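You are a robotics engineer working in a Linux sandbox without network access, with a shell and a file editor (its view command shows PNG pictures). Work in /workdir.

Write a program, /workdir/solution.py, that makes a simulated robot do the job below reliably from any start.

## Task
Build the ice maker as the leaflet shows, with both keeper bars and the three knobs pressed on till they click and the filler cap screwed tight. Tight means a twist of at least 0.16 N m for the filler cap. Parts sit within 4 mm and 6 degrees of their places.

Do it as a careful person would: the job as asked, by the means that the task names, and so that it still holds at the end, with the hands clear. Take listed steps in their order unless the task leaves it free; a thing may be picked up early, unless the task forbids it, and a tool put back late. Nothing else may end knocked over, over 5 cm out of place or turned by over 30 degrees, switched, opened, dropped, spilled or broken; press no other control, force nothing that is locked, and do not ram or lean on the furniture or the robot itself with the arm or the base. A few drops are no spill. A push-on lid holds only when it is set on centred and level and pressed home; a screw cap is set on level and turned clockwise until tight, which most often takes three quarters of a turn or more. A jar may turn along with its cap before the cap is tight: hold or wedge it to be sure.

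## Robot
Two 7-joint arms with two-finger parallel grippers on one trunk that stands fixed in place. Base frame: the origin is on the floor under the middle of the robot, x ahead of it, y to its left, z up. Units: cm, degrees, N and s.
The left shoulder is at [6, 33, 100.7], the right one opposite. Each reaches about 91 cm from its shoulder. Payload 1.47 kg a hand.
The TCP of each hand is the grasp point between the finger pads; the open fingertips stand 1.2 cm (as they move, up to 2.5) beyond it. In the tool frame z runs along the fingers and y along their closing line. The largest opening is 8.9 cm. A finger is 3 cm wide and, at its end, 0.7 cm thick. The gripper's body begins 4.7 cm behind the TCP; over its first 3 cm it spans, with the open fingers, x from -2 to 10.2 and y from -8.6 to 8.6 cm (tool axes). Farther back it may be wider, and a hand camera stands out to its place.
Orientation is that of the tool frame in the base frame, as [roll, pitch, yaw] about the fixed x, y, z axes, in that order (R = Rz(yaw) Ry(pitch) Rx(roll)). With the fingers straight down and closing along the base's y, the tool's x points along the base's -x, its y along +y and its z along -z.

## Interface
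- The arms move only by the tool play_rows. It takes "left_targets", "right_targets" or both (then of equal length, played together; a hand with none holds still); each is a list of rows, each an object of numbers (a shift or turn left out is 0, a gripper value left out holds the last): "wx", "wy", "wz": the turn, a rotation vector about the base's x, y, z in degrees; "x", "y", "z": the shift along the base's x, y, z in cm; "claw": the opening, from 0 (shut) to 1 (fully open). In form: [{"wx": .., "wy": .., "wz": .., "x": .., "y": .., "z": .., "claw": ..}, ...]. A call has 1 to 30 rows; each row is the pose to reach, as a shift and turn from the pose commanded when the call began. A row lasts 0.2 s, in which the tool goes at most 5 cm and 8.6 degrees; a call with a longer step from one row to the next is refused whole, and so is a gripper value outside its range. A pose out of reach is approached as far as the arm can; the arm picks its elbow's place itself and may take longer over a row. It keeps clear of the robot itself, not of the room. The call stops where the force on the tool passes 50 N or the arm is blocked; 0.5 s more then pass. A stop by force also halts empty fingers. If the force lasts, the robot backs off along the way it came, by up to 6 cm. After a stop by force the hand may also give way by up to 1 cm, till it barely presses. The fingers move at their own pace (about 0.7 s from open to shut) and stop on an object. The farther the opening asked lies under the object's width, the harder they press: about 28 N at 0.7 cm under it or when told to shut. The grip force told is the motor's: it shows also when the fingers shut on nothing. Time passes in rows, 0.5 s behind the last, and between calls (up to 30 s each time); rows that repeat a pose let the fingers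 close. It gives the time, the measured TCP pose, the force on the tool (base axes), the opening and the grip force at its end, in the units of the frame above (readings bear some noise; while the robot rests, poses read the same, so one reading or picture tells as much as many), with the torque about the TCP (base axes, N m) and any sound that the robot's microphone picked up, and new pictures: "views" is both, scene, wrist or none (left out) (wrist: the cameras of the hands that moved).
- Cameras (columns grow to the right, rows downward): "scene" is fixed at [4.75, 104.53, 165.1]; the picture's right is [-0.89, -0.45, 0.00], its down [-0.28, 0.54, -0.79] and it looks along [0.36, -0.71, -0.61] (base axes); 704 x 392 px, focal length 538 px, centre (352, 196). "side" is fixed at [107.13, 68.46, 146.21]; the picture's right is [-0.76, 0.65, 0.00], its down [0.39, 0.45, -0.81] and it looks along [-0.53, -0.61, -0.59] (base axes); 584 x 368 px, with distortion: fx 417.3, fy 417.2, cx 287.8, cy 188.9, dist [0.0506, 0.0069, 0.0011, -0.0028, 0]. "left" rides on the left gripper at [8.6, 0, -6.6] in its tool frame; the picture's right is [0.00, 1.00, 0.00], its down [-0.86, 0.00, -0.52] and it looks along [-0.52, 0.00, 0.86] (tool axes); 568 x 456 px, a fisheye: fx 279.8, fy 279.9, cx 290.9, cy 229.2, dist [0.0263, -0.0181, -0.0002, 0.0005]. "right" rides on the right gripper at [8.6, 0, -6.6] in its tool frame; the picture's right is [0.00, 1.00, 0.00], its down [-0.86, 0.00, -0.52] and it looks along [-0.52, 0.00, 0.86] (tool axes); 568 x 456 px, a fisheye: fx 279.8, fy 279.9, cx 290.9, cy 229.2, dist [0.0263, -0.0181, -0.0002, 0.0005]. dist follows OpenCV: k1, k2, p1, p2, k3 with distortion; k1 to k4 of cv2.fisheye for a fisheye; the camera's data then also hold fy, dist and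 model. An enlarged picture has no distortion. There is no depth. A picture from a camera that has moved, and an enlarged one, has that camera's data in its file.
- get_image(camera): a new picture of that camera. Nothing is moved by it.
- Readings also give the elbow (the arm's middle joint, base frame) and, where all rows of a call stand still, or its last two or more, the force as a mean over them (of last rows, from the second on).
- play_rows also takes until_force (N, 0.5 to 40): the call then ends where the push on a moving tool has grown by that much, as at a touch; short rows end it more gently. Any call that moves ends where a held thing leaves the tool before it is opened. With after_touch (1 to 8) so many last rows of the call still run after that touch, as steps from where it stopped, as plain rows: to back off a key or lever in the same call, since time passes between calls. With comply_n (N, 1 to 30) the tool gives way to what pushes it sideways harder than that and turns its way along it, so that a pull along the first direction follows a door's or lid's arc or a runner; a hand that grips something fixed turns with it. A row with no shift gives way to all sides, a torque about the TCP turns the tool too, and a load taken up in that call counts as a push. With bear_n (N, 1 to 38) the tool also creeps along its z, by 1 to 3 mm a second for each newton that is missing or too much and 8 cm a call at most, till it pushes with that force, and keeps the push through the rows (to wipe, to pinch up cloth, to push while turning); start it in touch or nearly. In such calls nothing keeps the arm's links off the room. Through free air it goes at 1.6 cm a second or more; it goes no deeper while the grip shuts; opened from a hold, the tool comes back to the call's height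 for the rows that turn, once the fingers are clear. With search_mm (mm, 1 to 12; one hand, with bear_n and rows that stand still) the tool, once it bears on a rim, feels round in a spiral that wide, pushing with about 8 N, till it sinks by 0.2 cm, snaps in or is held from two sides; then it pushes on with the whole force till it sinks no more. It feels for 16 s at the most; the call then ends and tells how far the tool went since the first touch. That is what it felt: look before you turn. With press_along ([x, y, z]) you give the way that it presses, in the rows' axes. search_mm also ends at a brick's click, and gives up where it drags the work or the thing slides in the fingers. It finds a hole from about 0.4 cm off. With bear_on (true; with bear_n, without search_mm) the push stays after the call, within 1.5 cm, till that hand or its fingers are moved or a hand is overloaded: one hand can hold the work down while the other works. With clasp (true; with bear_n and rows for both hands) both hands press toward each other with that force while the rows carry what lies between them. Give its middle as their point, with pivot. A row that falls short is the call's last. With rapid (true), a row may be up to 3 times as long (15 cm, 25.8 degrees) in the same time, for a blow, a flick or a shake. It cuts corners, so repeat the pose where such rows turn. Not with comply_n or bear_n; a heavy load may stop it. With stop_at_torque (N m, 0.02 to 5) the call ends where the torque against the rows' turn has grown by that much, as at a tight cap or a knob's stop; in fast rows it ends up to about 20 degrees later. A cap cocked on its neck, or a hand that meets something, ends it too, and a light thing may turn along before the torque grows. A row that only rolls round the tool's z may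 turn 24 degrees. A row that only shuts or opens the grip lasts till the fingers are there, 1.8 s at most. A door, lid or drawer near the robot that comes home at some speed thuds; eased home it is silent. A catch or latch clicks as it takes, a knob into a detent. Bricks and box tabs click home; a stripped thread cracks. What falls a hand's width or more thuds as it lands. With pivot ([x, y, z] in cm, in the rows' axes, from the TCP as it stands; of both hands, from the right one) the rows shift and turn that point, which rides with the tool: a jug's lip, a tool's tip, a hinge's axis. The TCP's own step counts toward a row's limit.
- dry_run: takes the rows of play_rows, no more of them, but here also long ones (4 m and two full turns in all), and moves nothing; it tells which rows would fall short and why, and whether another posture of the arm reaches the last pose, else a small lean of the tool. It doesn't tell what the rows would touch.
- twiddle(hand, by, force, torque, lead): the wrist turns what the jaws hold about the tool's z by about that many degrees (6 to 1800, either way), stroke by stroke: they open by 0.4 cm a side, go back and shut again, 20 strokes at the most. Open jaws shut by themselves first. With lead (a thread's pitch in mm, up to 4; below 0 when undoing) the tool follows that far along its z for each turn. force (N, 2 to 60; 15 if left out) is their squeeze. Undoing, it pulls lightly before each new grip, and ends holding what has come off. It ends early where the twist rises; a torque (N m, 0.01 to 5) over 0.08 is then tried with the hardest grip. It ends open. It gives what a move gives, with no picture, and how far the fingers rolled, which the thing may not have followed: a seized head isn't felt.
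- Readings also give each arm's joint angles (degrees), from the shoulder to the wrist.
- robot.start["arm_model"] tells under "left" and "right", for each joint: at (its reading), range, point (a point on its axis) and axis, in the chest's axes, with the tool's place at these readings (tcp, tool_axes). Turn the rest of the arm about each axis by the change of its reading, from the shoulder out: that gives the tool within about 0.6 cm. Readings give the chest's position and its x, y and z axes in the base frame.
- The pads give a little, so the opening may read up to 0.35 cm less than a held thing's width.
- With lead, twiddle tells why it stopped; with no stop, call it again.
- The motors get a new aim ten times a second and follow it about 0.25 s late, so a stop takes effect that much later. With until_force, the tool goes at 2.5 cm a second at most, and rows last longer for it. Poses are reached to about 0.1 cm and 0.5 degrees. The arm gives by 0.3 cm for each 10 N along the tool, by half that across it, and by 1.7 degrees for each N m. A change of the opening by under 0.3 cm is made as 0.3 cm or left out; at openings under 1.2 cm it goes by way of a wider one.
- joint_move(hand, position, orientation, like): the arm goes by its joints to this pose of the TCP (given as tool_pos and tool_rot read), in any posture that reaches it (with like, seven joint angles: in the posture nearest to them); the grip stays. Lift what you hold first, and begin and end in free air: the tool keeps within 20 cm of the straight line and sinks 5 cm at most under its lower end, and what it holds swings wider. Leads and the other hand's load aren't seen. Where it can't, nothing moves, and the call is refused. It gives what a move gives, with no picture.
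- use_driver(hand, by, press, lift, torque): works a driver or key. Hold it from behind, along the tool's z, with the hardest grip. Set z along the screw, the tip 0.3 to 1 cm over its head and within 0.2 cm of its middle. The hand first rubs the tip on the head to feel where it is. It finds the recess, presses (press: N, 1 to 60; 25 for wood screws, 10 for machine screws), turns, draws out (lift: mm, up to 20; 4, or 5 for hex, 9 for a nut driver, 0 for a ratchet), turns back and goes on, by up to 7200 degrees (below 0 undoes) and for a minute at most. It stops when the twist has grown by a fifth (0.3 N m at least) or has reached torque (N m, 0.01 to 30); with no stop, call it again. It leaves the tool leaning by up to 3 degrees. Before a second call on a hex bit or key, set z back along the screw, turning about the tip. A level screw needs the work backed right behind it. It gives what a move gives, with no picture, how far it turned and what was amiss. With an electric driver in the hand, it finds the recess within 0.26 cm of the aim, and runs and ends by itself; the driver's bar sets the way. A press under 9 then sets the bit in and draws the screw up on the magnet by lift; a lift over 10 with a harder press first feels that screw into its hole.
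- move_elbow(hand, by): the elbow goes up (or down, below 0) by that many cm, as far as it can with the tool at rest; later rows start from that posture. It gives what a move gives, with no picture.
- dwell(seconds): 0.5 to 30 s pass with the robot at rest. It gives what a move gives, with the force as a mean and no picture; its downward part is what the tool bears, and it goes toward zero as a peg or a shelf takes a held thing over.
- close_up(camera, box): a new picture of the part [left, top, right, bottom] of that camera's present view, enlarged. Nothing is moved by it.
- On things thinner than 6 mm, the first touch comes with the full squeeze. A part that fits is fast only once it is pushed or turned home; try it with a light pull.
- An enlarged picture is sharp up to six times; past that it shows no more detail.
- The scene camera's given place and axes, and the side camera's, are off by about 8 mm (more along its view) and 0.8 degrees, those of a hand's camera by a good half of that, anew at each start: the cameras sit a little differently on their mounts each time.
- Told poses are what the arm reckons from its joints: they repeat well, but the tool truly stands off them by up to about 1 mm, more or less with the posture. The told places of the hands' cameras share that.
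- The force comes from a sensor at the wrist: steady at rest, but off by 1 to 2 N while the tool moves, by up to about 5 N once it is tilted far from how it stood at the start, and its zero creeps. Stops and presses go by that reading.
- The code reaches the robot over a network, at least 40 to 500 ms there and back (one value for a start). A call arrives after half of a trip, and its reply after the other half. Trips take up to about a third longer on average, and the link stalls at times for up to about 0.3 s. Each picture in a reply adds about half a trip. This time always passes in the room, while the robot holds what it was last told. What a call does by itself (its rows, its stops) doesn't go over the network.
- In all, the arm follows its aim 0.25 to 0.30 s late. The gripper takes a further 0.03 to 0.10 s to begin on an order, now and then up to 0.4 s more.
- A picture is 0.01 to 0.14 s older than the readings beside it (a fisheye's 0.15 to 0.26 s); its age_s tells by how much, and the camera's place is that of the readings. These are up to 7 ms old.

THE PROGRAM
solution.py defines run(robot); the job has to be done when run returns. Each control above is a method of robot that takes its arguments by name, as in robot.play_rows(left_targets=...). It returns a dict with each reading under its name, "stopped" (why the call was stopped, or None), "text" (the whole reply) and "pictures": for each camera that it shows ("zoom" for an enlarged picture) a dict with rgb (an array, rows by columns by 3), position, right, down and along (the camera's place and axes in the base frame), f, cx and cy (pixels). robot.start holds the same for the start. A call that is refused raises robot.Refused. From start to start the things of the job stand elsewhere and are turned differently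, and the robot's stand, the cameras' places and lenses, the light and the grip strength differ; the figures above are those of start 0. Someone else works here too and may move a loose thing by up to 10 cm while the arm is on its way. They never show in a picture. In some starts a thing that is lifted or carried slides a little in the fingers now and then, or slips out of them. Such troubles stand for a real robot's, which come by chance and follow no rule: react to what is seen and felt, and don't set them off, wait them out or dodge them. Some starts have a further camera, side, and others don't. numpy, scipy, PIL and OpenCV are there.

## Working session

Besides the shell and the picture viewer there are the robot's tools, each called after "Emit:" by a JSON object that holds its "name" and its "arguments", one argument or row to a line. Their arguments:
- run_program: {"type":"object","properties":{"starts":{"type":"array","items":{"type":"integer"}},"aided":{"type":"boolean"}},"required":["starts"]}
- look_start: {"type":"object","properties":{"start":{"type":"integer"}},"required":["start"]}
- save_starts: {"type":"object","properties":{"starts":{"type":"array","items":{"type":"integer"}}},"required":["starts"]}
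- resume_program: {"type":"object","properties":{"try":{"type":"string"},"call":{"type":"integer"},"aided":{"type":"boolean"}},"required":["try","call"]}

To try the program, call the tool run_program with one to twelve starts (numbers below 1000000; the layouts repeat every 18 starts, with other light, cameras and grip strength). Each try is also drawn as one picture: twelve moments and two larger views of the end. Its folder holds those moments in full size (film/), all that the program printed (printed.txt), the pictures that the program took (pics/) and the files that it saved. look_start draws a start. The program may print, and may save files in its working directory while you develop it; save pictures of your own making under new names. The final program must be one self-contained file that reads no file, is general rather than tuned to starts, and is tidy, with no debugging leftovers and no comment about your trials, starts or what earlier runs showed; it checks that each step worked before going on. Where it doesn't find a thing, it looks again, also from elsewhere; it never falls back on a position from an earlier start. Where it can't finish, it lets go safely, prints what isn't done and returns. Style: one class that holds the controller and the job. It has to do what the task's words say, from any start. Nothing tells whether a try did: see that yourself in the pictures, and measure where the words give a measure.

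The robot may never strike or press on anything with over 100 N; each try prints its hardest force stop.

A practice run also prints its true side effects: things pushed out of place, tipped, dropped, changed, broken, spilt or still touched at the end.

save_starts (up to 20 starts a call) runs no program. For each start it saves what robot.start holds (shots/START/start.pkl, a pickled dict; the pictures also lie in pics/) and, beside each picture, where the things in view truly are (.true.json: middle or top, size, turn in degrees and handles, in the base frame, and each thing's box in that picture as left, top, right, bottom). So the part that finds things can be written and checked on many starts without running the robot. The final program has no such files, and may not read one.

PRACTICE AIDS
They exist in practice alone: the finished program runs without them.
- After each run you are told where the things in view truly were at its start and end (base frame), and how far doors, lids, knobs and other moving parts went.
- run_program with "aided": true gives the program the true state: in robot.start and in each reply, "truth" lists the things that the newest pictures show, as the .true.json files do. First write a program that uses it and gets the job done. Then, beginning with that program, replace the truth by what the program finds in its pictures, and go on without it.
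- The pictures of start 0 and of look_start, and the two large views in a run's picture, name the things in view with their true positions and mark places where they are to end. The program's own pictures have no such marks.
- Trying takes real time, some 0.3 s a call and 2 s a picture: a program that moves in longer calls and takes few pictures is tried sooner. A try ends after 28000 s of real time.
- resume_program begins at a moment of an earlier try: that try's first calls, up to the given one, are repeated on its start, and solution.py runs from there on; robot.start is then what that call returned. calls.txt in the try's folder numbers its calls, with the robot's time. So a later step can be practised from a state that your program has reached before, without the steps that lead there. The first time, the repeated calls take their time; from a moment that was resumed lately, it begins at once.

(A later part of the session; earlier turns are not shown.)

Emit:
{"name": "run_program", "arguments": {
  "starts": [171,172,173,174,175,176,177,178,179,180,181,182]
}}

```text
start 171: the program ran to its end; ended at 854 s after 447 calls; force stops 0; side effects: none; picture: runs/035_start171/film.png
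truly, at the start (base frame, cm): ice maker frame middle [68.5, 12.6, 80.0], turned -48.0 degrees; ice drawer middle [56.5, 43.0, 77.0], turned 80.0 degrees; ice tray middle [72.2, -8.8, 76.5], turned -90.0 degrees; ice tray middle [72.3, -17.6, 76.5], turned -90.0 degrees; ice tray middle [72.3, -26.4, 76.5], turned -90.0 degrees; ice maker cover middle [76.1, 40.8, 76.8], turned -93.0 degrees; water strainer middle [50.7, -22.8, 76.3], turned -90.0 degrees; keeper bar middle [60.7, -17.7, 75.4], turned -90.0 degrees; keeper bar middle [56.5, -17.7, 75.4], turned -90.0 degrees; twist knob middle [50.2, -6.0, 76.2], turned -90.0 degrees; twist knob middle [50.3, -11.6, 76.2], turned -90.0 degrees; twist knob middle [50.3, -17.2, 76.2], turned -90.0 degrees; filler cap middle [50.7, -29.2, 76.3], turned -90.0 degrees; ice maker parts board middle [64.1, -17.7, 74.5], turned -90.0 degrees
truly, at the end (base frame, cm): ice maker frame middle [56.9, 10.1, 80.0], turned 2.0 degrees; ice drawer middle [56.8, 9.2, 76.7], turned 1.0 degrees; ice tray middle [63.5, 9.2, 82.3], turned 2.0 degrees; ice tray middle [56.9, 9.0, 82.3], turned 2.0 degrees; ice tray middle [50.3, 8.8, 82.3], turned 1.0 degrees; ice maker cover middle [57.0, 10.0, 86.2], turned -178.0 degrees; water strainer middle [57.0, 10.0, 88.2], turned -59.0 degrees; keeper bar middle [56.7, 16.4, 83.8], turned -178.0 degrees; keeper bar middle [57.1, 3.8, 83.8], turned -178.0 degrees; twist knob middle [63.7, 1.6, 82.4], turned 2.0 degrees; twist knob middle [57.1, 1.4, 82.4], turned 2.0 degrees; twist knob middle [50.5, 1.2, 82.4], turned 1.0 degrees; filler cap middle [57.0, 10.0, 88.8], turned 132.0 degrees; ice maker parts board middle [64.1, -17.7, 74.5], turned -90.0 degrees; ice maker top board middle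 [67.2, 41.3, 74.4], turned -93.0 degrees; lemon curd jar middle [51.5, 78.5, 76.1], turned -90.0 degrees
The ice maker is built.

start 172: the program ran to its end; ended at 1101 s after 527 calls; force stops 0; side effects: none; picture: runs/035_start172/film.png
truly, at the start (base frame, cm): ice maker frame middle [66.9, 12.3, 80.0], turned -85.0 degrees; ice drawer middle [54.0, 41.9, 77.0], turned 83.0 degrees; ice tray middle [71.4, -9.0, 76.5], turned -87.0 degrees; ice tray middle [71.9, -17.8, 76.5], turned -87.0 degrees; ice tray middle [72.4, -26.5, 76.5], turned -87.0 degrees; ice maker cover middle [74.8, 37.3, 76.8], turned -89.0 degrees; water strainer middle [50.6, -23.9, 76.3], turned -87.0 degrees; keeper bar middle [60.4, -18.4, 75.4], turned -87.0 degrees; keeper bar middle [56.2, -18.6, 75.4], turned -87.0 degrees; twist knob middle [49.4, -7.2, 76.2], turned -87.0 degrees; twist knob middle [49.7, -12.8, 76.2], turned -87.0 degrees; twist knob middle [50.0, -18.4, 76.2], turned -87.0 degrees; filler cap middle [50.9, -30.3, 76.3], turned -87.0 degrees; ice maker parts board middle [63.8, -18.2, 74.5], turned -87.0 degrees
truly, at the end (base frame, cm): ice maker frame middle [57.6, 9.2, 80.0], turned 1.0 degrees; ice drawer middle [57.5, 8.3, 76.7], turned 0.0 degrees; ice tray middle [64.2, 8.2, 82.3], turned 1.0 degrees; ice tray middle [57.6, 8.1, 82.3], turned 0.0 degrees; ice tray middle [51.0, 8.0, 82.3], turned 0.0 degrees; ice maker cover middle [57.7, 9.1, 86.2], turned -179.0 degrees; water strainer middle [57.7, 9.1, 88.2], turned -57.0 degrees; keeper bar middle [57.5, 15.5, 83.8], turned -179.0 degrees; keeper bar middle [57.7, 2.9, 83.8], turned -179.0 degrees; twist knob middle [64.3, 0.6, 82.4], turned 0.0 degrees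; twist knob middle [57.7, 0.5, 82.4], turned 0.0 degrees; twist knob middle [51.1, 0.4, 82.4], turned 0.0 degrees; filler cap middle [57.7, 9.1, 88.8], turned 133.0 degrees; ice maker parts board middle [63.8, -18.2, 74.5], turned -87.0 degrees; ice maker top board middle [65.8, 40.2, 74.4], turned -100.0 degrees; lemon curd jar middle [51.5, 78.5, 76.1], turned -90.0 degrees
moving the frame: it is not where it was
knob: stopped in row 19 (right hand): the held thing left the tool; the commanded pose is now the measured one
knob: stopped in row 9 (right hand): the held thing left the tool; the commanded pose is now the measured one
The ice maker is built.

start 173: the program ran to its end; ended at 137 s after 65 calls; force stops 0; side effects: none; picture: runs/035_start173/film.png
truly, at the start (base frame, cm): ice maker frame middle [71.3, 6.6, 80.0], turned 96.0 degrees; ice drawer middle [53.2, 25.2, 77.0], turned -91.0 degrees; ice tray middle [71.3, -14.1, 76.5], turned -88.0 degrees; ice tray middle [71.6, -22.9, 76.5], turned -88.0 degrees; ice tray middle [71.9, -31.7, 76.5], turned -88.0 degrees; ice maker cover middle [73.9, 35.0, 76.8], turned -90.0 degrees; water strainer middle [50.1, -28.6, 76.3], turned -88.0 degrees; keeper bar middle [60.0, -23.3, 75.4], turned -88.0 degrees; keeper bar middle [55.9, -23.4, 75.4], turned -88.0 degrees; twist knob middle [49.3, -11.8, 76.2], turned -88.0 degrees; twist knob middle [49.5, -17.4, 76.2], turned -88.0 degrees; twist knob middle [49.6, -23.0, 76.2], turned -88.0 degrees; filler cap middle [50.3, -35.0, 76.3], turned -88.0 degrees; ice maker parts board middle [63.4, -23.2, 74.5], turned -88.0 degrees; ice maker top board middle [65.0, 35.0, 74.4], turned -90.0 degrees
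truly, at the end (base frame, cm): ice maker frame middle [71.3, 6.6, 80.0], turned 96.0 degrees; ice drawer middle [53.2, 25.2, 77.0], turned -91.0 degrees; ice tray middle [71.3, -14.1, 76.5], turned -88.0 degrees; ice tray middle [71.6, -22.9, 76.5], turned -88.0 degrees; ice tray middle [71.9, -31.7, 76.5], turned -88.0 degrees; ice maker cover middle [73.9, 35.0, 76.8], turned -90.0 degrees; water strainer middle [50.1, -28.6, 76.3], turned -88.0 degrees; keeper bar middle [60.0, -23.3, 75.4], turned -88.0 degrees; keeper bar middle [55.9, -23.4, 75.4], turned -88.0 degrees; twist knob middle [49.3, -11.8, 76.2], turned -88.0 degrees; twist knob middle [49.5, -17.4, 76.2], turned -88.0 degrees; twist knob middle [49.6, -23.0, 76.2], turned -88.0 degrees; filler cap middle [50.3, -35.0, 76.3], turned -88.0 degrees; ice maker parts board middle [63.4, -23.2, 74.5], turned -88.0 degrees; lemon curd jar middle [51.5, 73.5, 76.1], turned -90.0 degrees; ice maker top board middle [65.0, 35.0, 74.4], turned -90.0 degrees
moving the frame: it is not where it was
moving the frame: it is not where it was
moving the frame: it is not where it was
moving the frame: it is not where it was
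moving the frame: it is not where it was
moving the frame: it is not where it was
Stopped: moving the frame has failed too often
Not done: drawer, tray, keeper bar, knob, cover, strainer, filler cap, screwing the cap tight

start 174: the program ran to its end; ended at 734 s after 414 calls; force stops 0; side effects: none; picture: runs/035_start174/film.png
truly, at the start (base frame, cm): ice maker frame middle [49.9, 5.8, 80.0], turned 38.0 degrees; ice drawer middle [37.4, 35.2, 77.0], turned 96.0 degrees; ice tray middle [58.1, -19.2, 76.5], turned -90.0 degrees; ice tray middle [58.2, -28.0, 76.5], turned -90.0 degrees; ice tray middle [58.2, -36.8, 76.5], turned -90.0 degrees; ice maker cover middle [58.5, 29.8, 76.8], turned -5.0 degrees; water strainer middle [36.5, -33.0, 76.3], turned -90.0 degrees; keeper bar middle [46.6, -28.0, 75.4], turned -90.0 degrees; keeper bar middle [41.8, -17.8, 75.4], turned 95.0 degrees; twist knob middle [36.2, -16.2, 76.2], turned -90.0 degrees; twist knob middle [36.2, -21.8, 76.2], turned -90.0 degrees; twist knob middle [36.2, -27.4, 76.2], turned -90.0 degrees; filler cap middle [36.5, -39.4, 76.3], turned -90.0 degrees; ice maker top board middle [49.1, 34.4, 74.4], turned -93.0 degrees; ice maker parts board middle [50.0, -28.0, 74.5], turned -90.0 degrees; ice maker leaflet middle [82.7, -6.6, 87.3], turned -80.0 degrees
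truly, at the end (base frame, cm): ice maker frame middle [42.8, 6.1, 80.0], turned 0.0 degrees; ice drawer middle [42.7, 5.3, 76.7], turned 0.0 degrees; ice tray middle [49.4, 5.0, 82.3], turned 0.0 degrees; ice tray middle [42.8, 5.0, 82.3], turned 0.0 degrees; ice tray middle [36.2, 5.0, 82.3], turned 0.0 degrees; ice maker cover middle [42.9, 6.0, 86.2], turned -180.0 degrees; water strainer middle [42.8, 6.0, 88.2], turned -60.0 degrees; keeper bar middle [42.8, -0.2, 83.8], turned -180.0 degrees; keeper bar middle [42.8, 12.4, 83.8], turned 0.0 degrees; twist knob middle [49.4, -2.6, 82.4], turned 0.0 degrees; twist knob middle [42.8, -2.6, 82.4], turned 0.0 degrees; twist knob middle [36.2, -2.6, 82.4], turned 0.0 degrees; filler cap middle [42.9, 6.0, 88.8], turned 158.0 degrees; ice maker parts board middle [50.0, -28.0, 74.5], turned -90.0 degrees; ice maker top board middle [49.1, 34.4, 74.4], turned -93.0 degrees; pepper relish jar middle [44.7, 68.5, 76.1], turned -99.0 degrees
The ice maker is built.

start 175: the program ran to its end; ended at 1030 s after 452 calls; force stops 0; side effects: none; picture: runs/035_start175/film.png
truly, at the start (base frame, cm): ice maker frame middle [47.2, 5.3, 80.0], turned -154.0 degrees; ice drawer middle [38.6, 40.3, 77.0], turned -109.0 degrees; ice tray middle [58.1, -14.2, 76.5], turned -90.0 degrees; ice tray middle [58.1, -23.0, 76.5], turned -90.0 degrees; ice tray middle [58.2, -31.8, 76.5], turned -90.0 degrees; ice maker cover middle [60.4, 31.8, 76.8], turned -93.0 degrees; water strainer middle [36.5, -28.0, 76.3], turned -90.0 degrees; keeper bar middle [46.6, -23.0, 75.4], turned -90.0 degrees; keeper bar middle [41.8, -29.8, 75.4], turned 86.0 degrees; twist knob middle [36.2, -11.2, 76.2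], turned -90.0 degrees; twist knob middle [36.2, -16.8, 76.2], turned -90.0 degrees; twist knob middle [36.2, -22.4, 76.2], turned -90.0 degrees; filler cap middle [36.5, -34.4, 76.3], turned -90.0 degrees; ice maker parts board middle [50.0, -23.0, 74.5], turned -90.0 degrees; ice maker top board middle [51.5, 32.3, 74.4], turned -93.0 degrees; ice maker leaflet middle [84.3, 1.5, 87.3], turned -79.0 degrees
truly, at the end (base frame, cm): ice maker frame middle [43.7, 6.3, 80.0], turned -1.0 degrees; ice drawer middle [43.7, 5.4, 76.7], turned -1.0 degrees; ice tray middle [50.3, 5.1, 82.3], turned -1.0 degrees; ice tray middle [43.7, 5.2, 82.3], turned -1.0 degrees; ice tray middle [37.1, 5.3, 82.3], turned -1.0 degrees; ice maker cover middle [43.8, 6.2, 86.2], turned 179.0 degrees; water strainer middle [43.9, 6.1, 88.2], turned -61.0 degrees; keeper bar middle [43.8, 12.6, 83.8], turned 180.0 degrees; keeper bar middle [43.7, 0.0, 83.8], turned -1.0 degrees; twist knob middle [43.7, -2.4, 82.4], turned -1.0 degrees; twist knob middle [50.2, -2.5, 82.4], turned -1.0 degrees; twist knob middle [37.0, -2.3, 82.4], turned -1.0 degrees; filler cap middle [43.8, 6.2, 88.8], turned 127.0 degrees; ice maker parts board middle [50.0, -23.0, 74.5], turned -90.0 degrees; ice maker top board middle [51.5, 32.3, 74.4], turned -93.0 degrees; pepper relish jar middle [44.7, 73.5, 76.1], turned -99.0 degrees
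knob: the grip missed
The ice maker is built.

start 176: the program ran to its end; ended at 1121 s after 572 calls; force stops 0; side effects: none; picture: runs/035_start176/film.png
truly, at the start (base frame, cm): ice maker frame middle [54.1, 10.7, 80.0], turned -101.0 degrees; ice drawer middle [37.1, 49.2, 77.0], turned -111.0 degrees; ice tray middle [61.0, -8.8, 76.5], turned -90.0 degrees; ice tray middle [61.0, -17.6, 76.5], turned -90.0 degrees; ice tray middle [61.0, -26.4, 76.5], turned -90.0 degrees; ice maker cover middle [60.8, 40.9, 76.8], turned -91.0 degrees; water strainer middle [39.4, -22.6, 76.3], turned -90.0 degrees; keeper bar middle [49.5, -17.6, 75.4], turned -90.0 degrees; keeper bar middle [45.3, -17.6, 75.4], turned -90.0 degrees; twist knob middle [39.1, -5.8, 76.2], turned -90.0 degrees; twist knob middle [39.1, -11.4, 76.2], turned -90.0 degrees; twist knob middle [39.1, -17.0, 76.2], turned -90.0 degrees; filler cap middle [35.5, -29.7, 76.1], turned 71.0 degrees; ice maker parts board middle [52.9, -17.6, 74.5], turned -90.0 degrees; ice maker leaflet middle [84.1, 11.6, 87.3], turned -88.0 degrees
truly, at the end (base frame, cm): ice maker frame middle [44.1, 9.9, 80.0], turned 1.0 degrees; ice drawer middle [44.3, 9.1, 76.7], turned 1.0 degrees; ice tray middle [50.7, 8.8, 82.3], turned 1.0 degrees; ice tray middle [44.1, 8.8, 82.3], turned 1.0 degrees; ice tray middle [37.5, 8.6, 82.3], turned 1.0 degrees; ice maker cover middle [44.2, 9.8, 86.2], turned -179.0 degrees; water strainer middle [44.2, 9.8, 88.2], turned -60.0 degrees; keeper bar middle [44.2, 3.6, 83.8], turned -179.0 degrees; keeper bar middle [44.0, 16.2, 83.8], turned -179.0 degrees; twist knob middle [37.7, 1.0, 82.4], turned 1.0 degrees; twist knob middle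 [44.3, 1.2, 82.4], turned 1.0 degrees; twist knob middle [50.9, 1.2, 82.4], turned 1.0 degrees; filler cap middle [44.2, 9.8, 88.8], turned -72.0 degrees; ice maker top board middle [51.9, 41.0, 74.4], turned -91.0 degrees; ice maker parts board middle [52.9, -17.6, 74.5], turned -90.0 degrees; pepper relish jar middle [44.7, 78.5, 76.1], turned -99.0 degrees
drawer: it slipped out
tray: stopped in row 5 (right hand): the held thing left the tool; the commanded pose is now the measured one
The ice maker is built.

start 177: the program ran to its end; ended at 829 s after 422 calls; force stops 0; side effects: none; picture: runs/035_start177/film.png
truly, at the start (base frame, cm): ice maker frame middle [56.2, 13.3, 80.0], turned 90.0 degrees; ice drawer middle [37.2, 46.1, 77.0], turned 82.0 degrees; ice tray middle [58.0, -8.7, 76.5], turned -87.0 degrees; ice tray middle [58.5, -17.5, 76.5], turned -87.0 degrees; ice tray middle [58.9, -26.3, 76.5], turned -87.0 degrees; ice maker cover middle [61.9, 39.1, 76.7], turned 83.0 degrees; water strainer middle [37.1, -23.7, 76.3], turned -87.0 degrees; keeper bar middle [47.0, -18.1, 75.4], turned -87.0 degrees; keeper bar middle [41.6, -11.4, 75.4], turned 92.0 degrees; twist knob middle [35.9, -6.9, 76.2], turned -87.0 degrees; twist knob middle [36.2, -12.5, 76.2], turned -87.0 degrees; twist knob middle [36.5, -18.1, 76.2], turned -87.0 degrees; filler cap middle [37.5, -30.1, 76.3], turned -87.0 degrees; ice maker parts board middle [50.3, -18.0, 74.5], turned -87.0 degrees
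truly, at the end (base frame, cm): ice maker frame middle [44.2, 12.3, 80.0], turned 1.0 degrees; ice drawer middle [44.1, 11.5, 76.7], turned 1.0 degrees; ice tray middle [50.8, 11.4, 82.3], turned 1.0 degrees; ice tray middle [44.2, 11.3, 82.3], turned 1.0 degrees; ice tray middle [37.6, 11.1, 82.3], turned 1.0 degrees; ice maker cover middle [44.3, 12.2, 86.2], turned 1.0 degrees; water strainer middle [44.2, 12.3, 88.2], turned -50.0 degrees; keeper bar middle [44.3, 6.0, 83.8], turned -179.0 degrees; keeper bar middle [44.1, 18.6, 83.8], turned 1.0 degrees; twist knob middle [50.9, 3.8, 82.4], turned 1.0 degrees; twist knob middle [44.3, 3.7, 82.4], turned 1.0 degrees; twist knob middle [37.7, 3.6, 82.4], turned 1.0 degrees; filler cap middle [44.3, 12.2, 88.8], turned 132.0 degrees; ice maker top board middle [50.0, 42.6, 74.4], turned -95.0 degrees; ice maker parts board middle [50.4, -18.0, 74.5], turned -87.0 degrees; pepper relish jar middle [44.7, 78.5, 76.1], turned -99.0 degrees
The ice maker is built.

start 178: the program ran to its end; ended at 848 s after 436 calls; force stops 0; side effects: none; picture: runs/035_start178/film.png
truly, at the start (base frame, cm): ice maker frame middle [54.2, 5.6, 80.0], turned -130.0 degrees; ice drawer middle [42.2, 33.0, 77.0], turned -89.0 degrees; ice tray middle [58.1, -14.2, 76.5], turned -90.0 degrees; ice tray middle [58.1, -23.0, 76.5], turned -90.0 degrees; ice tray middle [58.1, -31.8, 76.5], turned -90.0 degrees; ice maker cover middle [60.1, 33.3, 76.8], turned -89.0 degrees; water strainer middle [36.5, -28.0, 76.3], turned -90.0 degrees; keeper bar middle [46.6, -23.0, 75.4], turned -90.0 degrees; keeper bar middle [42.4, -23.0, 75.4], turned -90.0 degrees; twist knob middle [36.2, -11.2, 76.2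], turned -90.0 degrees; twist knob middle [36.2, -16.8, 76.2], turned -90.0 degrees; twist knob middle [36.2, -22.4, 76.2], turned -90.0 degrees; filler cap middle [36.5, -34.4, 76.3], turned -90.0 degrees; ice maker top board middle [51.2, 33.2, 74.4], turned -89.0 degrees; ice maker parts board middle [50.0, -23.0, 74.5], turned -90.0 degrees
truly, at the end (base frame, cm): ice maker frame middle [43.9, 4.8, 80.0], turned 0.0 degrees; ice drawer middle [43.8, 4.1, 76.7], turned -1.0 degrees; ice tray middle [50.5, 3.7, 82.3], turned 0.0 degrees; ice tray middle [43.9, 3.8, 82.3], turned 0.0 degrees; ice tray middle [37.3, 3.8, 82.3], turned 0.0 degrees; ice maker cover middle [44.0, 4.7, 86.2], turned 180.0 degrees; water strainer middle [44.1, 4.8, 88.2], turned -60.0 degrees; keeper bar middle [44.0, 11.1, 83.8], turned 180.0 degrees; keeper bar middle [43.9, -1.5, 83.8], turned 179.0 degrees; twist knob middle [50.5, -3.9, 82.4], turned 0.0 degrees; twist knob middle [43.8, -3.8, 82.4], turned 0.0 degrees; twist knob middle [37.3, -3.8, 82.4], turned 0.0 degrees; filler cap middle [44.0, 4.7, 88.8], turned 128.0 degrees; ice maker parts board middle [50.0, -23.0, 74.5], turned -90.0 degrees; ice maker top board middle [51.2, 33.2, 74.4], turned -89.0 degrees; pepper relish jar middle [44.7, 73.5, 76.1], turned -99.0 degrees
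cover: the grip missed
The ice maker is built.

start 179: the program ran to its end; ended at 916 s after 485 calls; force stops 0; side effects: none; picture: runs/035_start179/film.png
truly, at the start (base frame, cm): ice maker frame middle [58.7, 6.4, 80.0], turned -19.0 degrees; ice drawer middle [52.5, 38.8, 77.0], turned -104.0 degrees; ice tray middle [68.1, -14.2, 76.5], turned -90.0 degrees; ice tray middle [68.1, -23.0, 76.5], turned -90.0 degrees; ice tray middle [68.2, -31.8, 76.5], turned -90.0 degrees; ice maker cover middle [69.9, 34.4, 76.8], turned -104.0 degrees; water strainer middle [46.5, -28.0, 76.3], turned -90.0 degrees; keeper bar middle [56.6, -23.0, 75.4], turned -90.0 degrees; keeper bar middle [52.4, -23.0, 75.4], turned -90.0 degrees; twist knob middle [46.2, -11.2, 76.2], turned -90.0 degrees; twist knob middle [46.2, -16.8, 76.2], turned -90.0 degrees; twist knob middle [46.2, -22.4, 76.2], turned -90.0 degrees; filler cap middle [46.5, -34.4, 76.3], turned -90.0 degrees; ice maker parts board middle [60.0, -23.0, 74.5], turned -90.0 degrees
truly, at the end (base frame, cm): ice maker frame middle [53.7, 4.9, 80.0], turned 0.0 degrees; ice drawer middle [53.9, 4.2, 76.7], turned 0.0 degrees; ice tray middle [60.3, 3.9, 82.3], turned 0.0 degrees; ice tray middle [53.8, 3.8, 82.3], turned 0.0 degrees; ice tray middle [47.1, 3.8, 82.3], turned 0.0 degrees; ice maker cover middle [53.8, 4.9, 86.2], turned -180.0 degrees; water strainer middle [53.8, 5.0, 88.2], turned -61.0 degrees; keeper bar middle [53.7, 11.2, 83.8], turned -180.0 degrees; keeper bar middle [53.8, -1.4, 83.8], turned -180.0 degrees; twist knob middle [47.1, -3.7, 82.4], turned 0.0 degrees; twist knob middle [60.4, -3.7, 82.4], turned 0.0 degrees; twist knob middle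 [53.8, -3.8, 82.4], turned 0.0 degrees; filler cap middle [53.8, 4.9, 88.8], turned 129.0 degrees; ice maker parts board middle [60.0, -23.0, 74.5], turned -90.0 degrees; ice maker top board middle [61.2, 36.6, 74.4], turned -104.0 degrees; lemon curd jar middle [46.5, 73.5, 76.1], turned -90.0 degrees
tray: stopped in row 5 (right hand): the held thing left the tool; the commanded pose is now the measured one
tray: stopped in row 5 (right hand): the held thing left the tool; the commanded pose is now the measured one
tray: it rests too high
The ice maker is built.

start 180: the program ran to its end; ended at 835 s after 421 calls; force stops 0; side effects: none; picture: runs/035_start180/film.png
truly, at the start (base frame, cm): ice maker frame middle [63.7, 5.3, 80.0], turned -37.0 degrees; ice drawer middle [58.4, 41.4, 77.0], turned -98.0 degrees; ice tray middle [73.1, -14.2, 76.5], turned -90.0 degrees; ice tray middle [73.1, -23.0, 76.5], turned -90.0 degrees; ice tray middle [73.1, -31.8, 76.5], turned -90.0 degrees; ice maker cover middle [73.5, 32.4, 76.8], turned -99.0 degrees; water strainer middle [47.2, -27.4, 75.9], turned -172.0 degrees; keeper bar middle [61.6, -23.0, 75.4], turned -90.0 degrees; keeper bar middle [57.4, -23.0, 75.4], turned -90.0 degrees; twist knob middle [51.2, -11.2, 76.2], turned -90.0 degrees; twist knob middle [51.2, -16.8, 76.2], turned -90.0 degrees; twist knob middle [51.2, -22.4, 76.2], turned -90.0 degrees; filler cap middle [47.7, -35.5, 76.1], turned 9.0 degrees; ice maker top board middle [64.7, 33.7, 74.4], turned -99.0 degrees; ice maker parts board middle [65.0, -23.0, 74.5], turned -90.0 degrees
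truly, at the end (base frame, cm): ice maker frame middle [58.6, 5.1, 80.0], turned 1.0 degrees; ice drawer middle [58.5, 4.3, 76.7], turned 0.0 degrees; ice tray middle [65.2, 4.1, 82.3], turned 1.0 degrees; ice tray middle [58.6, 4.1, 82.3], turned 0.0 degrees; ice tray middle [52.0, 4.0, 82.3], turned 0.0 degrees; ice maker cover middle [58.7, 5.0, 86.2], turned -179.0 degrees; water strainer middle [58.7, 5.1, 88.2], turned -143.0 degrees; keeper bar middle [58.5, 11.4, 83.8], turned -179.0 degrees; keeper bar middle [58.7, -1.2, 83.8], turned -180.0 degrees; twist knob middle [65.2, -3.4, 82.4], turned 1.0 degrees; twist knob middle [58.6, -3.5, 82.4], turned 0.0 degrees; twist knob middle [52.0, -3.6, 82.4], turned 0.0 degrees; filler cap middle [58.7, 5.0, 88.8], turned -131.0 degrees; ice maker parts board middle [65.0, -23.0, 74.5], turned -90.0 degrees; lemon curd jar middle [51.5, 73.5, 76.1], turned -90.0 degrees; ice maker top board middle [64.7, 33.7, 74.4], turned -99.0 degrees
The ice maker is built.

start 181: the program ran to its end; ended at 746 s after 421 calls; force stops 0; side effects: none; picture: runs/035_start181/film.png
truly, at the start (base frame, cm): ice maker frame middle [51.2, 10.7, 80.0], turned -25.0 degrees; ice drawer middle [41.3, 43.6, 77.0], turned 98.0 degrees; ice tray middle [58.1, -9.2, 76.5], turned -90.0 degrees; ice tray middle [58.1, -18.0, 76.5], turned -90.0 degrees; ice tray middle [58.2, -26.8, 76.5], turned -90.0 degrees; ice maker cover middle [59.6, 35.6, 76.8], turned -95.0 degrees; water strainer middle [36.5, -23.0, 76.3], turned -90.0 degrees; keeper bar middle [46.6, -18.0, 75.4], turned -90.0 degrees; keeper bar middle [42.4, -18.0, 75.4], turned -90.0 degrees; twist knob middle [36.2, -6.2, 76.2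], turned -90.0 degrees; twist knob middle [36.2, -11.8, 76.2], turned -90.0 degrees; twist knob middle [36.2, -17.4, 76.2], turned -90.0 degrees; filler cap middle [35.0, -29.8, 76.3], turned -170.0 degrees; ice maker parts board middle [50.0, -18.0, 74.5], turned -90.0 degrees; ice maker top board middle [50.7, 36.4, 74.4], turned -95.0 degrees; ice maker leaflet middle [83.5, 14.9, 87.3], turned -95.0 degrees
truly, at the end (base frame, cm): ice maker frame middle [43.7, 10.4, 80.0], turned 0.0 degrees; ice drawer middle [43.8, 9.6, 76.7], turned 0.0 degrees; ice tray middle [50.3, 9.3, 82.3], turned 1.0 degrees; ice tray middle [43.7, 9.2, 82.3], turned 0.0 degrees; ice tray middle [37.1, 9.2, 82.3], turned 0.0 degrees; ice maker cover middle [43.8, 10.3, 86.2], turned -180.0 degrees; water strainer middle [43.9, 10.2, 88.2], turned -61.0 degrees; keeper bar middle [43.7, 16.7, 83.8], turned -180.0 degrees; keeper bar middle [43.8, 4.1, 83.8], turned -180.0 degrees; twist knob middle [50.4, 1.7, 82.4], turned 1.0 degrees; twist knob middle [43.8, 1.7, 82.4], turned 0.0 degrees; twist knob middle [37.2, 1.6, 82.4], turned 0.0 degrees; filler cap middle [43.8, 10.3, 88.8], turned 50.0 degrees; ice maker top board middle [50.7, 36.4, 74.4], turned -95.0 degrees; ice maker parts board middle [50.0, -18.0, 74.5], turned -90.0 degrees; pepper relish jar middle [44.7, 78.5, 76.1], turned -99.0 degrees
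knob: stopped in row 19 (right hand): the arm was blocked (forearm on something outside); the commanded pose is now the measured one
The ice maker is built.

start 182: the program ran to its end; ended at 717 s after 412 calls; force stops 0; side effects: none; picture: runs/035_start182/film.png
truly, at the start (base frame, cm): ice maker frame middle [65.1, 5.7, 80.0], turned -12.0 degrees; ice drawer middle [53.5, 36.0, 77.0], turned -91.0 degrees; ice tray middle [73.1, -13.7, 76.5], turned -89.0 degrees; ice tray middle [73.3, -22.5, 76.5], turned -89.0 degrees; ice tray middle [73.4, -31.3, 76.5], turned -89.0 degrees; ice maker cover middle [73.6, 31.8, 76.8], turned 94.0 degrees; water strainer middle [51.7, -27.8, 76.3], turned -89.0 degrees; keeper bar middle [61.7, -22.6, 75.4], turned -89.0 degrees; keeper bar middle [57.5, -22.7, 75.4], turned -89.0 degrees; twist knob middle [51.2, -11.0, 76.2], turned -89.0 degrees; twist knob middle [51.2, -16.6, 76.2], turned -89.0 degrees; twist knob middle [51.3, -22.2, 76.2], turned -89.0 degrees; filler cap middle [48.5, -35.5, 76.1], turned 174.0 degrees; ice maker top board middle [62.5, 35.8, 74.4], turned -91.0 degrees; ice maker parts board middle [65.1, -22.6, 74.5], turned -89.0 degrees
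truly, at the end (base frame, cm): ice maker frame middle [57.9, 4.4, 80.0], turned 2.0 degrees; ice drawer middle [57.9, 3.5, 76.7], turned 1.0 degrees; ice tray middle [64.5, 3.5, 82.3], turned 2.0 degrees; ice tray middle [57.9, 3.3, 82.3], turned 1.0 degrees; ice tray middle [51.4, 3.1, 82.3], turned 1.0 degrees; ice maker cover middle [58.0, 4.3, 86.2], turned 2.0 degrees; water strainer middle [58.1, 4.3, 88.2], turned -58.0 degrees; keeper bar middle [57.7, 10.7, 83.8], turned -178.0 degrees; keeper bar middle [58.1, -1.9, 83.8], turned -178.0 degrees; twist knob middle [58.1, -4.3, 82.4], turned 1.0 degrees; twist knob middle [64.7, -4.1, 82.4], turned 2.0 degrees; twist knob middle [51.5, -4.5, 82.4], turned 1.0 degrees; filler cap middle [58.0, 4.3, 88.8], turned 33.0 degrees; ice maker top board middle [62.5, 35.8, 74.4], turned -91.0 degrees; ice maker parts board middle [65.1, -22.6, 74.5], turned -89.0 degrees; lemon curd jar middle [51.5, 73.5, 76.1], turned -90.0 degrees
The ice maker is built.
```

```bash
cd /workdir && ls runs/035_start173 runs/035_start173/pics && cat runs/035_start173/calls.txt | cut -c1-170 | head -70; sed -n 1075,1260p solution.py
```

```text
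runs/035_start173:
calls.txt
film
film.png
pics
printed.txt
solution.py

runs/035_start173/pics:
000_left.json
000_left.png
000_right.json
000_right.png
000_scene.json
000_scene.png
000_side.json
000_side.png
006_zoom.json
006_zoom.png
010_zoom.json
010_zoom.png
012_zoom.json
012_zoom.png
016_zoom.json
016_zoom.png
020_zoom.json
020_zoom.png
026_zoom.json
026_zoom.png
031_zoom.json
031_zoom.png
038_zoom.json
038_zoom.png
043_zoom.json
043_zoom.png
049_zoom.json
049_zoom.png
054_zoom.json
054_zoom.png
061_zoom.json
061_zoom.png
066_zoom.json
066_zoom.png
072_zoom.json
072_zoom.png
077_zoom.json
077_zoom.png
1 3.3 s joint_move
2 4.3 s play_rows
3 9.0 s joint_move
4 10.0 s play_rows
5 10.1 s close_up
6 13.9 s joint_move
7 14.9 s play_rows
8 15.0 s close_up
9 17.8 s play_rows
10 17.9 s close_up
11 21.0 s joint_move
12 22.0 s play_rows
13 22.1 s close_up
14 40.2 s joint_move
15 41.6 s play_rows
16 41.7 s close_up
17 43.9 s play_rows
18 45.8 s play_rows
19 48.8 s joint_move
20 49.8 s play_rows
21 49.9 s close_up
22 54.1 s play_rows
23 57.3 s joint_move
24 58.8 s play_rows
25 58.9 s close_up
26 61.2 s play_rows
27 62.5 s play_rows
28 65.6 s joint_move
29 66.6 s play_rows
30 66.7 s close_up
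31 70.7 s play_rows
32 73.9 s joint_move
33 75.8 s play_rows
34 76.0 s close_up
35 78.9 s play_rows
36 80.0 s play_rows
37 83.0 s joint_move
38 84.0 s play_rows
39 84.1 s close_up
40 88.0 s play_rows
41 91.2 s joint_move
42 92.8 s play_rows
43 92.9 s close_up
44 95.3 s play_rows
45 96.9 s play_rows
46 100.0 s joint_move
47 101.0 s play_rows
48 101.1 s close_up
49 105.1 s play_rows
50 108.3 s joint_move
51 109.8 s play_rows
52 110.0 s close_up
53 112.4 s play_rows
54 114.8 s play_rows
55 117.9 s joint_move
56 118.9 s play_rows
57 119.0 s close_up
58 122.8 s play_rows
59 126.0 s joint_move
60 127.6 s play_rows
61 127.7 s close_up
62 130.3 s play_rows
63 133.0 s play_rows
64 136.1 s joint_move
65 137.3 s play_rows
        return tool

    def grounded(self, view, part, m):
        """A low pose moved along the line of sight onto the table or a board, or else None."""
        ray, rise = m[:3, 3] - view.camera[:3, 3], m[2, 3] - part.base - self.table
        on_table, on_board = (levelled(shifted(m, ray * (height - rise) / ray[2]))
                              for height in (0, BOARD))
        if (self.upset and rise < LOW
                and self.room_at(self.room_map(self.bare), extent(part, on_table)) > -1):
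            return on_table
        return on_table if rise < BOARD / 2 else on_board if rise < 2 * BOARD else None

    def measure(self, view, part, guess):
        """The best fit of a loose part that lies about at the guess, if it is a plausible one.

        It is taken to lie level, on the table or a board, unless another pose fits clearly better.
        """
        def tilted(m, shift, tilt):
            tilts = tilt * (part is not BAR) + 0.1, tilt * (part is not KNOB) + 0.1
            return fit(view, part.shape, m, (0.5, 0.5, shift, *tilts, turn), others, m)

        others = [] if part is FRAME else self.in_the_way()
        yaws, turn = ((0, 180) if part is TRAY else (0,)), 3
        if not part.is_long and not part.is_round:
            yaws, turn = range(0, 360, 45), 15
        best = level = best_of(fit(view, part.shape, spun(levelled(guess), yaw),
                                   (0.5, 0.5, 0.4, 0.2, 0.2, turn), others) for yaw in yaws)
        if level and part is not FRAME:
            ground = self.grounded(view, part, level.pose)
            flat = ground is not None and fit(view, part.shape, ground,
                                              (0.3, 0.3, 0.02, 0.1, 0.1, turn / 3), others)
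            turned = spun(guess, yaw_of(level.pose) - yaw_of(guess))
            best = favoured(flat, level, tilted(turned, 0.4, 3 if part.is_long else 10))
        if best and self.upset and (best.agreement < 0.75 or part is FRAME):
            best = favoured(best, tilted(guess, 0.8, 10), tilted(best.pose, 0.8, 10))
        if not best or best.agreement < 0.5:
            return None
        is_sharp = best.agreement > 0.85 and best.count > 90  # then glare may wash the colour out
        if best.tint < (0.2 if is_sharp else 0.55) and part is not DRAWER:
            return None
        best.part = part
        return None if others and self.is_illusion(view, best) else best

    def is_over_frame(self, part, m, front=7):
        x, y, _ = extent(part, inv(self.frame) @ m).mean(0)
        return abs(x) < 10.6 and -front < y < 7

    def can_rest(self, found):
        """Whether a find lies on something. The bar's model matches many long edges of the frame,
        so a bar up there must also be grey all along and be borne on both sides of its middle."""
        points = extent(found.part, inv(self.frame) @ found.pose)
        is_bar, along = found.part.name == BAR.name, found.part.shape.edges[:, 0]
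        if points[:, 2].min() < LOW:
            return not (is_bar and self.is_over_frame(found.part, found.pose))
        sides = (points[along < 1], points[along > -1]) if is_bar else (points,)
        return (self.is_over_frame(found.part, found.pose, 9.8)
                and (not is_bar or found.tint > 0.94)
                and all(clearance(side, self.assembly().solids) < 0.9 for side in sides))

    def is_illusion(self, view, found):
        """Whether a find is a piece of the assembly, or lies where it cannot be."""
        name, back = found.part.name, inv(self.frame)
        seats = [self.frame @ seat for kind, seat in self.built if kind.name == name]
        marks = carried(back @ found.pose, found.part.shape.marks)
        behind = hidden(marks, carried(back, view.camera[:3, 3]), self.assembly().solids, 0.05)
        return (behind.mean() > 0.6 or any(gap(found.pose, seat)[0] < 2.5 for seat in seats)
                or (name == KNOB.name and clearance(marks, DRAWER_FRONT) < 0.3)
                or sum(gap(found.pose, m)[0] < 1 for m in self.missed) > 1 + (found.score > 1.2)
                or found.pose[0, 3] < self.edge - 1 or not self.can_rest(found))

    def is_convincing(self, found):
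        """Whether a find from close by is one to act on. Long straight edges match other things
        more easily, and so does any blue part among the trays."""
        part = found.part
        if part.name == BAR.name:
            needed = 1.1 if part is BAR else 1.2
        elif part.shape.colour == "blue" and found.pose[2, 3] - part.base > self.table + LOW:
            needed = 1.03
        else:
            needed = 1.0 if part is TRAY or part is COVER else 0.9
        shows_handle = part is DRAWER and found.tint > 0.95
        return found.score > needed and (found.key is None or found.key > 0.4 or shows_handle)

    def spot(self, view, part, regions, count):
        """The likeliest parts of a kind in regions (height, centre, radius) of a picture."""
        ways = [UPRIGHT[part.name]] + [w for w in FALLEN if self.upset and w.name == part.name]
        guesses = [(way, guess) for way in ways for height, *region in regions
                   if height < LOW or way is TRAY or way.name != TRAY.name
                   for guess in scan(view, way.shape, pose(Z * (self.table + way.base + height)),
                                     *region, way.yaws, count + 3)]
        if part is DRAWER:  # its model also matches the frame's walls
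            guesses = [(way, m) for way, m in guesses if norm((m - self.frame)[:2, 3]) > 9]
        return distinct(filter(None, (self.measure(view, *guess) for guess in guesses)),
                        part.apart)[:count]

    def in_view(self, view):
        """The centre and radius of the table's part that a picture shows."""
        height, width = view.image.shape[:2]
        ray = view.camera[:3, :3] @ np.r_[(vec(width, height) / 2 - view.centre) / view.f, 1]
        depth = (self.table - view.camera[2, 3]) / ray[2]
        return view.camera[:3, 3] + ray * depth, min(36, 0.6 * depth * width / view.f)

    def missing(self, part):
        return len(SEATS[part.name]) - sum(p is part for p, _ in self.built)

    def known(self, part):
        return [thing for thing in self.loose if thing.part.name == part.name]

    def take_note(self, view, part):
        """Adds what a picture shows of a kind of part to the list of loose things."""
        regions = [(0.6, *self.in_view(view))]
        if self.upset:
            regions.append((ON_PARTS, *self.in_view(view)))
        if self.upset and part is not KNOB and part is not DRAWER:
            regions += [(height, self.frame[:2, 3], 13) for height in ON_FRAME]
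        count = self.missing(part) + self.upset
        self.loose += self.spot(view, part, regions, count)
        if self.left_at is not None:
            self.loose += filter(None, [self.measure(view, part, self.left_at)])
        self.keep_best(part, count)

    def keep_best(self, part, count):
        best = distinct(self.known(part), part.apart)[:count]
        self.loose = [thing for thing in self.loose if thing.part.name != part.name] + best

    def sweep(self, hand, near):
        """Wide pictures of the whole bench, beginning near a place."""
        yield self.overview(hand, max(near[0], self.edge + 8), np.clip(near[1], *self.zones[hand]),
                            height=32)
        ys = (-28, -12, 4) if hand == "right" else (6, 24, 42)
        places = [vec(self.edge + x, y) for x in (10, 26) for y in ys]
        for place in sorted(places, key=lambda place: norm(place - near[:2])):
            yield self.overview(hand, *place, height=36)

    def fit_frame(self, view, guess, spread=0.5, others=()):
        """Fits the assembly. It stands on the table, as far as the camera's place is known."""
        doubt = 8 if np.allclose(view.camera, view.tool @ CAMERA_MOUNT) else 1
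        spreads = spread, spread, 0.04 * doubt, 0.1 * doubt, 0.1 * doubt, 4 * spread
        return fit(view, self.assembly(), levelled(guess, self.table), spreads, others)

    def fit_leaning_frame(self, view, guess):
        """Fits a frame that has slipped out of the hand and may stand partly on other things."""
        top = levelled(guess, self.table + 9.2)
        return best_of(fit(view, self.assembly(), top @ pose(turn=tilt) @ pose(-8 * Z),
                           (1.2, 1.2, 1, 5, 5, 3), axes=top)
                       for tilt in (0 * X, 10 * X, -10 * X, 10 * Y, -10 * Y))

    def track(self, view, others=(), spread=0.5):
        """Updates the frame's pose from a picture; tells whether it showed where expected."""
        found = self.fit_frame(view, self.frame, spread, others)
        if not found or found.agreement < 0.65 or found.count < 40:
            return False
        self.frame = levelled(found.pose, self.table)
        return True

    def find_frame(self, hand):
        """Looks for the frame, with all that is in it, round its last place. One that the loose
        cover hides is measured when that has been lifted."""
        def best_by(fitter):
            fits = (fitter(view, m) for m in [self.frame, *guesses])
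            return best_of(found for found in fits if found and found.count > 180)

        is_covered = (self.missing(COVER) and not self.missing(KNOB) and self.left_at is not None
                      and self.is_over_frame(COVER, self.left_at))
        for view in self.sweep(hand, self.frame[:3, 3]):
            guesses = scan(view, self.assembly(whole=True), pose(Z * self.table), self.frame[:2, 3],
                           25, yaw_of(self.frame) + np.arange(-87, 90, 3), 6)
            found = best_by(self.fit_frame)
            leaning = self.has_slipped and best_by(self.fit_leaning_frame)
            if leaning and leaning.agreement > 0.75 and favoured(found, leaning) is leaning:
                self.frame = leaning.pose
                return
            if found and found.agreement > (0.55 if is_near(found.pose, self.frame, 1, 4) else 0.8):
                self.frame = levelled(found.pose, self.table)
                return
            if is_covered:
                return
        raise RuntimeError("the frame is not to be seen")

    def calibrate(self, hand, angles):
        """Finds how the camera sits on the hand, from views of the frame at these (heading, lean).

        This also gives the frame's pose and the table's height. Returns the views.
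        """
        views = [self.view_frame(hand, heading, lean) for heading, lean in angles]
        mount, frame = self.mounts[hand], self.frame
```

View /workdir/runs/035_start173/film.png

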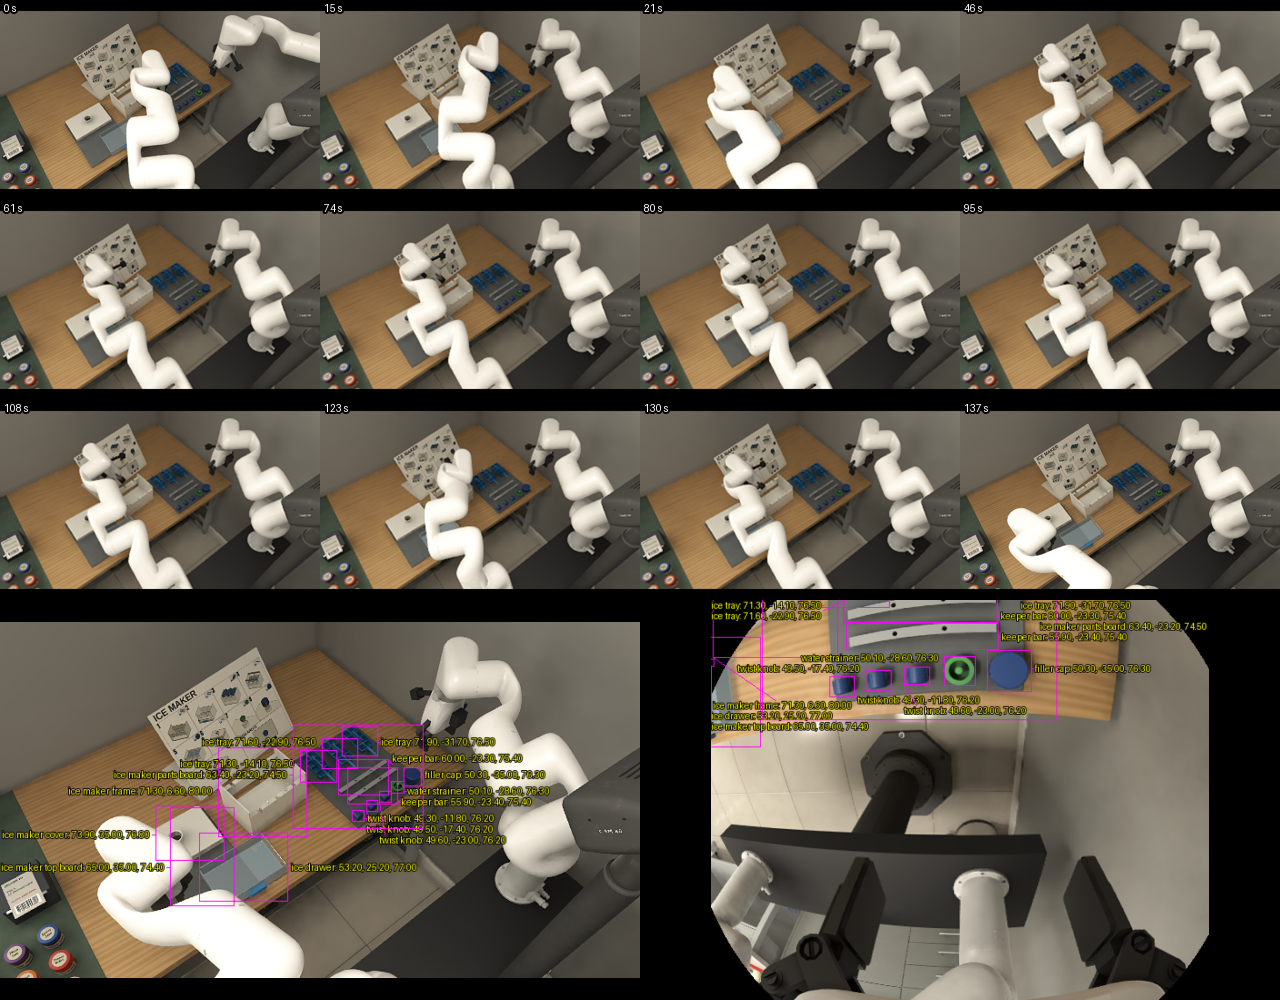

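```bash
cd /workdir && sed -n 1640,1790p solution.py
```

```text
            self.grasp(*plan)
            self.move_held(goal, pace=0.5, until_force=15)
            self.frame = levelled(self.held_pose(), self.table)
        finally:
            self.held = self.way_out = None
            self.set_opening("left", FRAME_BY_WALL.opening)
            self.park("left")
        self.missed = []
        self.find_frame(hand)

    def make_room(self, part, lying, grip):
        """Drags the frame away from a part that lies too near it to be gripped, if need be."""
        def is_free(frame):
            return (self.room_at(room, carried(frame, FOOTPRINT)) > 0.4
                    and not self.is_over_frame(part, self.frame @ inv(frame) @ lying, 7.5))

        def spacing(frame):
            return clearance(extent(part, inv(frame) @ lying), FRAME_BULK)

        if (self.room_beside(part, lying @ grip, self.frame) > 0 or self.is_over_frame(part, lying)
                or not self.missing(COVER)):
            return False
        room, shifts = self.room_map(self.bare), rectangle(-12, 16, -12, 16)
        places = self.frame[:3, 3] + shifts
        stretch = overreach(part.hand, places)
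        usable = (stretch < 5) & (places[:, 0] > self.edge + 10.5) & (abs(places[:, 1] - 8) < 12)
        goals = [shifted(self.frame, shifts[k])
                 for k in np.argsort(norm(shifts, axis=1) + 2 * stretch) if usable[k]]
        goals = [m for m in goals if all(is_free(between(self.frame, m, s)) for s in (0.1, 0.5, 1))]
        helpful = next((m for m in goals if spacing(m) > spacing(self.frame) + 2.5), None)
        goal = next((m for m in goals if self.room_beside(part, lying @ grip, m) > 0.6), helpful)
        if goal is None or not self.plan_grip(FRAME_BY_WALL, self.frame):
            return False
        self.loose.append(Record(part=part, pose=lying, score=2))
        self.drag_frame(goal, part.hand)
        return True

    def recover(self, hand):
        """Backs off after a setback. A part still held is put back if it has had one before."""
        self.upset = True
        if not self.holds():
            if self.held and self.held.part is FRAME:
                self.frame, self.has_slipped = levelled(self.held_pose(), self.table), True
            if self.held:
                self.left_at, self.held = self.held_pose(), None
            self.set_opening(hand, min(FULL_OPENING, self.opening(hand) + 1.5))
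        way_out, self.way_out = self.way_out, None
        if way_out:
            self.move(*way_out, pace=1)
        if self.held:
            self.held.setbacks += 1
            if self.held.setbacks > 1:
                self.put_back()

    def attempts(self, hand, what, step, count=6):
        """Tries a step until it goes through. A search in vain uses up several attempts."""
        failures = 0
        while failures < count:
            try:
                if failures:
                    self.recover(hand)
                if failures and not self.held:
                    self.find_frame(hand)
                return step()
            except self.troubles as trouble:
                print(f"{what}: {trouble}")
                failures += 4 if isinstance(trouble, LookupError) else 1
        self.recover(hand)
        raise RuntimeError(f"{what} has failed too often")

    def check_seat(self, view, part, seat):
        """Judges whether a part that was let go sits in its place; if not, notes it as loose."""
        self.track(view, [(part.shape, self.frame @ seat)])
        found = favoured(*(fit(view, part.shape, self.frame @ seat, (shift,) * 3 + (turn,) * 3,
                               self.in_the_way()) for shift, turn in ((0.12, 1), (0.5, 4))))
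        if found and found.agreement > 0.5:
            if part is COVER and is_near(found.pose, self.frame @ seat, 1.5, 5):
                self.frame = levelled(found.pose, self.table)  # hidden, but the cover fits closely
            if is_near(found.pose, self.frame @ seat, 0.33, 3 if part.is_long else 5):
                return
            self.loose.append(Record(part=part, pose=found.pose, score=2))
        raise RuntimeError("it does not sit in its place")

    def bring(self, part, seat):
        """Fetches a part, unless it is held, and aims it at its seat. Returns the grip."""
        for _ in range(5):
            if not self.held:
                plan = self.locate(part, self.frame @ seat @ pose(part.aim))
                if self.make_room(*plan):
                    continue
                self.grasp(*plan)
            if self.held.part is part:
                break
            self.tip_over()
        else:
            raise RuntimeError("it does not come to lie the right way up")
        if gap(self.held_pose(), self.aim_pose(seat))[0] > 6:
            self.carry(self.aim_pose(seat))
        self.aim(seat)
        self.clicked = False
        return inv(self.held.pose)

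    # ------------------------------------------------------------------------ the steps

    def lift_frame_to(self, goal):
        if not self.held:
            plan = self.examine(FRAME, self.frame, goal)
            if not plan:
                raise RuntimeError("it is not where it was")
            self.frame = plan[1]
            self.grasp(*plan)
        rider = self.held.pose
        swept = np.concatenate([carried(tool @ rider, np.r_[FOOTPRINT, FOOTPRINT - Y])
                                for tool in self.route("left", goal @ inv(rider), rider)])
        is_free = self.room_at(self.room_map(self.bare), swept) > 0.5
        self.carry(goal, 1.5 if is_free else OVER_PARTS)
        self.frame = levelled(self.held_pose(), self.table)
        self.lower(levelled(goal, min(self.table, self.held.source[2, 3])), 5)
        self.frame = self.stand = goal
        self.has_slipped = False
        self.let_go()

    def move_frame(self, yaw, wish, front, hand):
        """Stands the frame on a free place. If no one grip reaches both places, it is first lifted
        or else dragged to one nearer the robot."""
        def step():
            for _ in range(3):
                if self.plan_grip(FRAME, self.frame, goal):
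                    return self.lift_frame_to(goal)
                halfway = self.free_place(yaw_of(between(self.frame, goal, 0.5)), near, 0)
                if self.held or self.plan_grip(FRAME, self.frame, halfway):
                    self.lift_frame_to(halfway)
                else:
                    self.drag_frame(self.free_place(yaw_of(self.frame), near, 0), "left")
            raise RuntimeError("it is out of reach")

        goal, near = self.free_place(yaw, wish, front, hand), (self.edge + 14, wish[1])
        self.attempts("left", "moving the frame", step)
        self.left_at, self.missed, self.upset = None, [], False

    def stand_frame_for_drawer(self):
        """Turns the frame's opening toward the robot, with room for the drawer in front of it."""
        for _ in range(3):
            self.move_frame(-90, (max(55, self.edge + 20), 8), 14, "left")
            views = self.attempts("left", "calibrating", lambda: self.calibrate(
                "left", ((180, 31), (270, 5), (90, 45), (20, 0))))
            if self.faces_right(views):
                return
            self.frame = self.frame @ pose(turn=Z * 180)
        raise RuntimeError("the frame's opening is not to be seen")
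```

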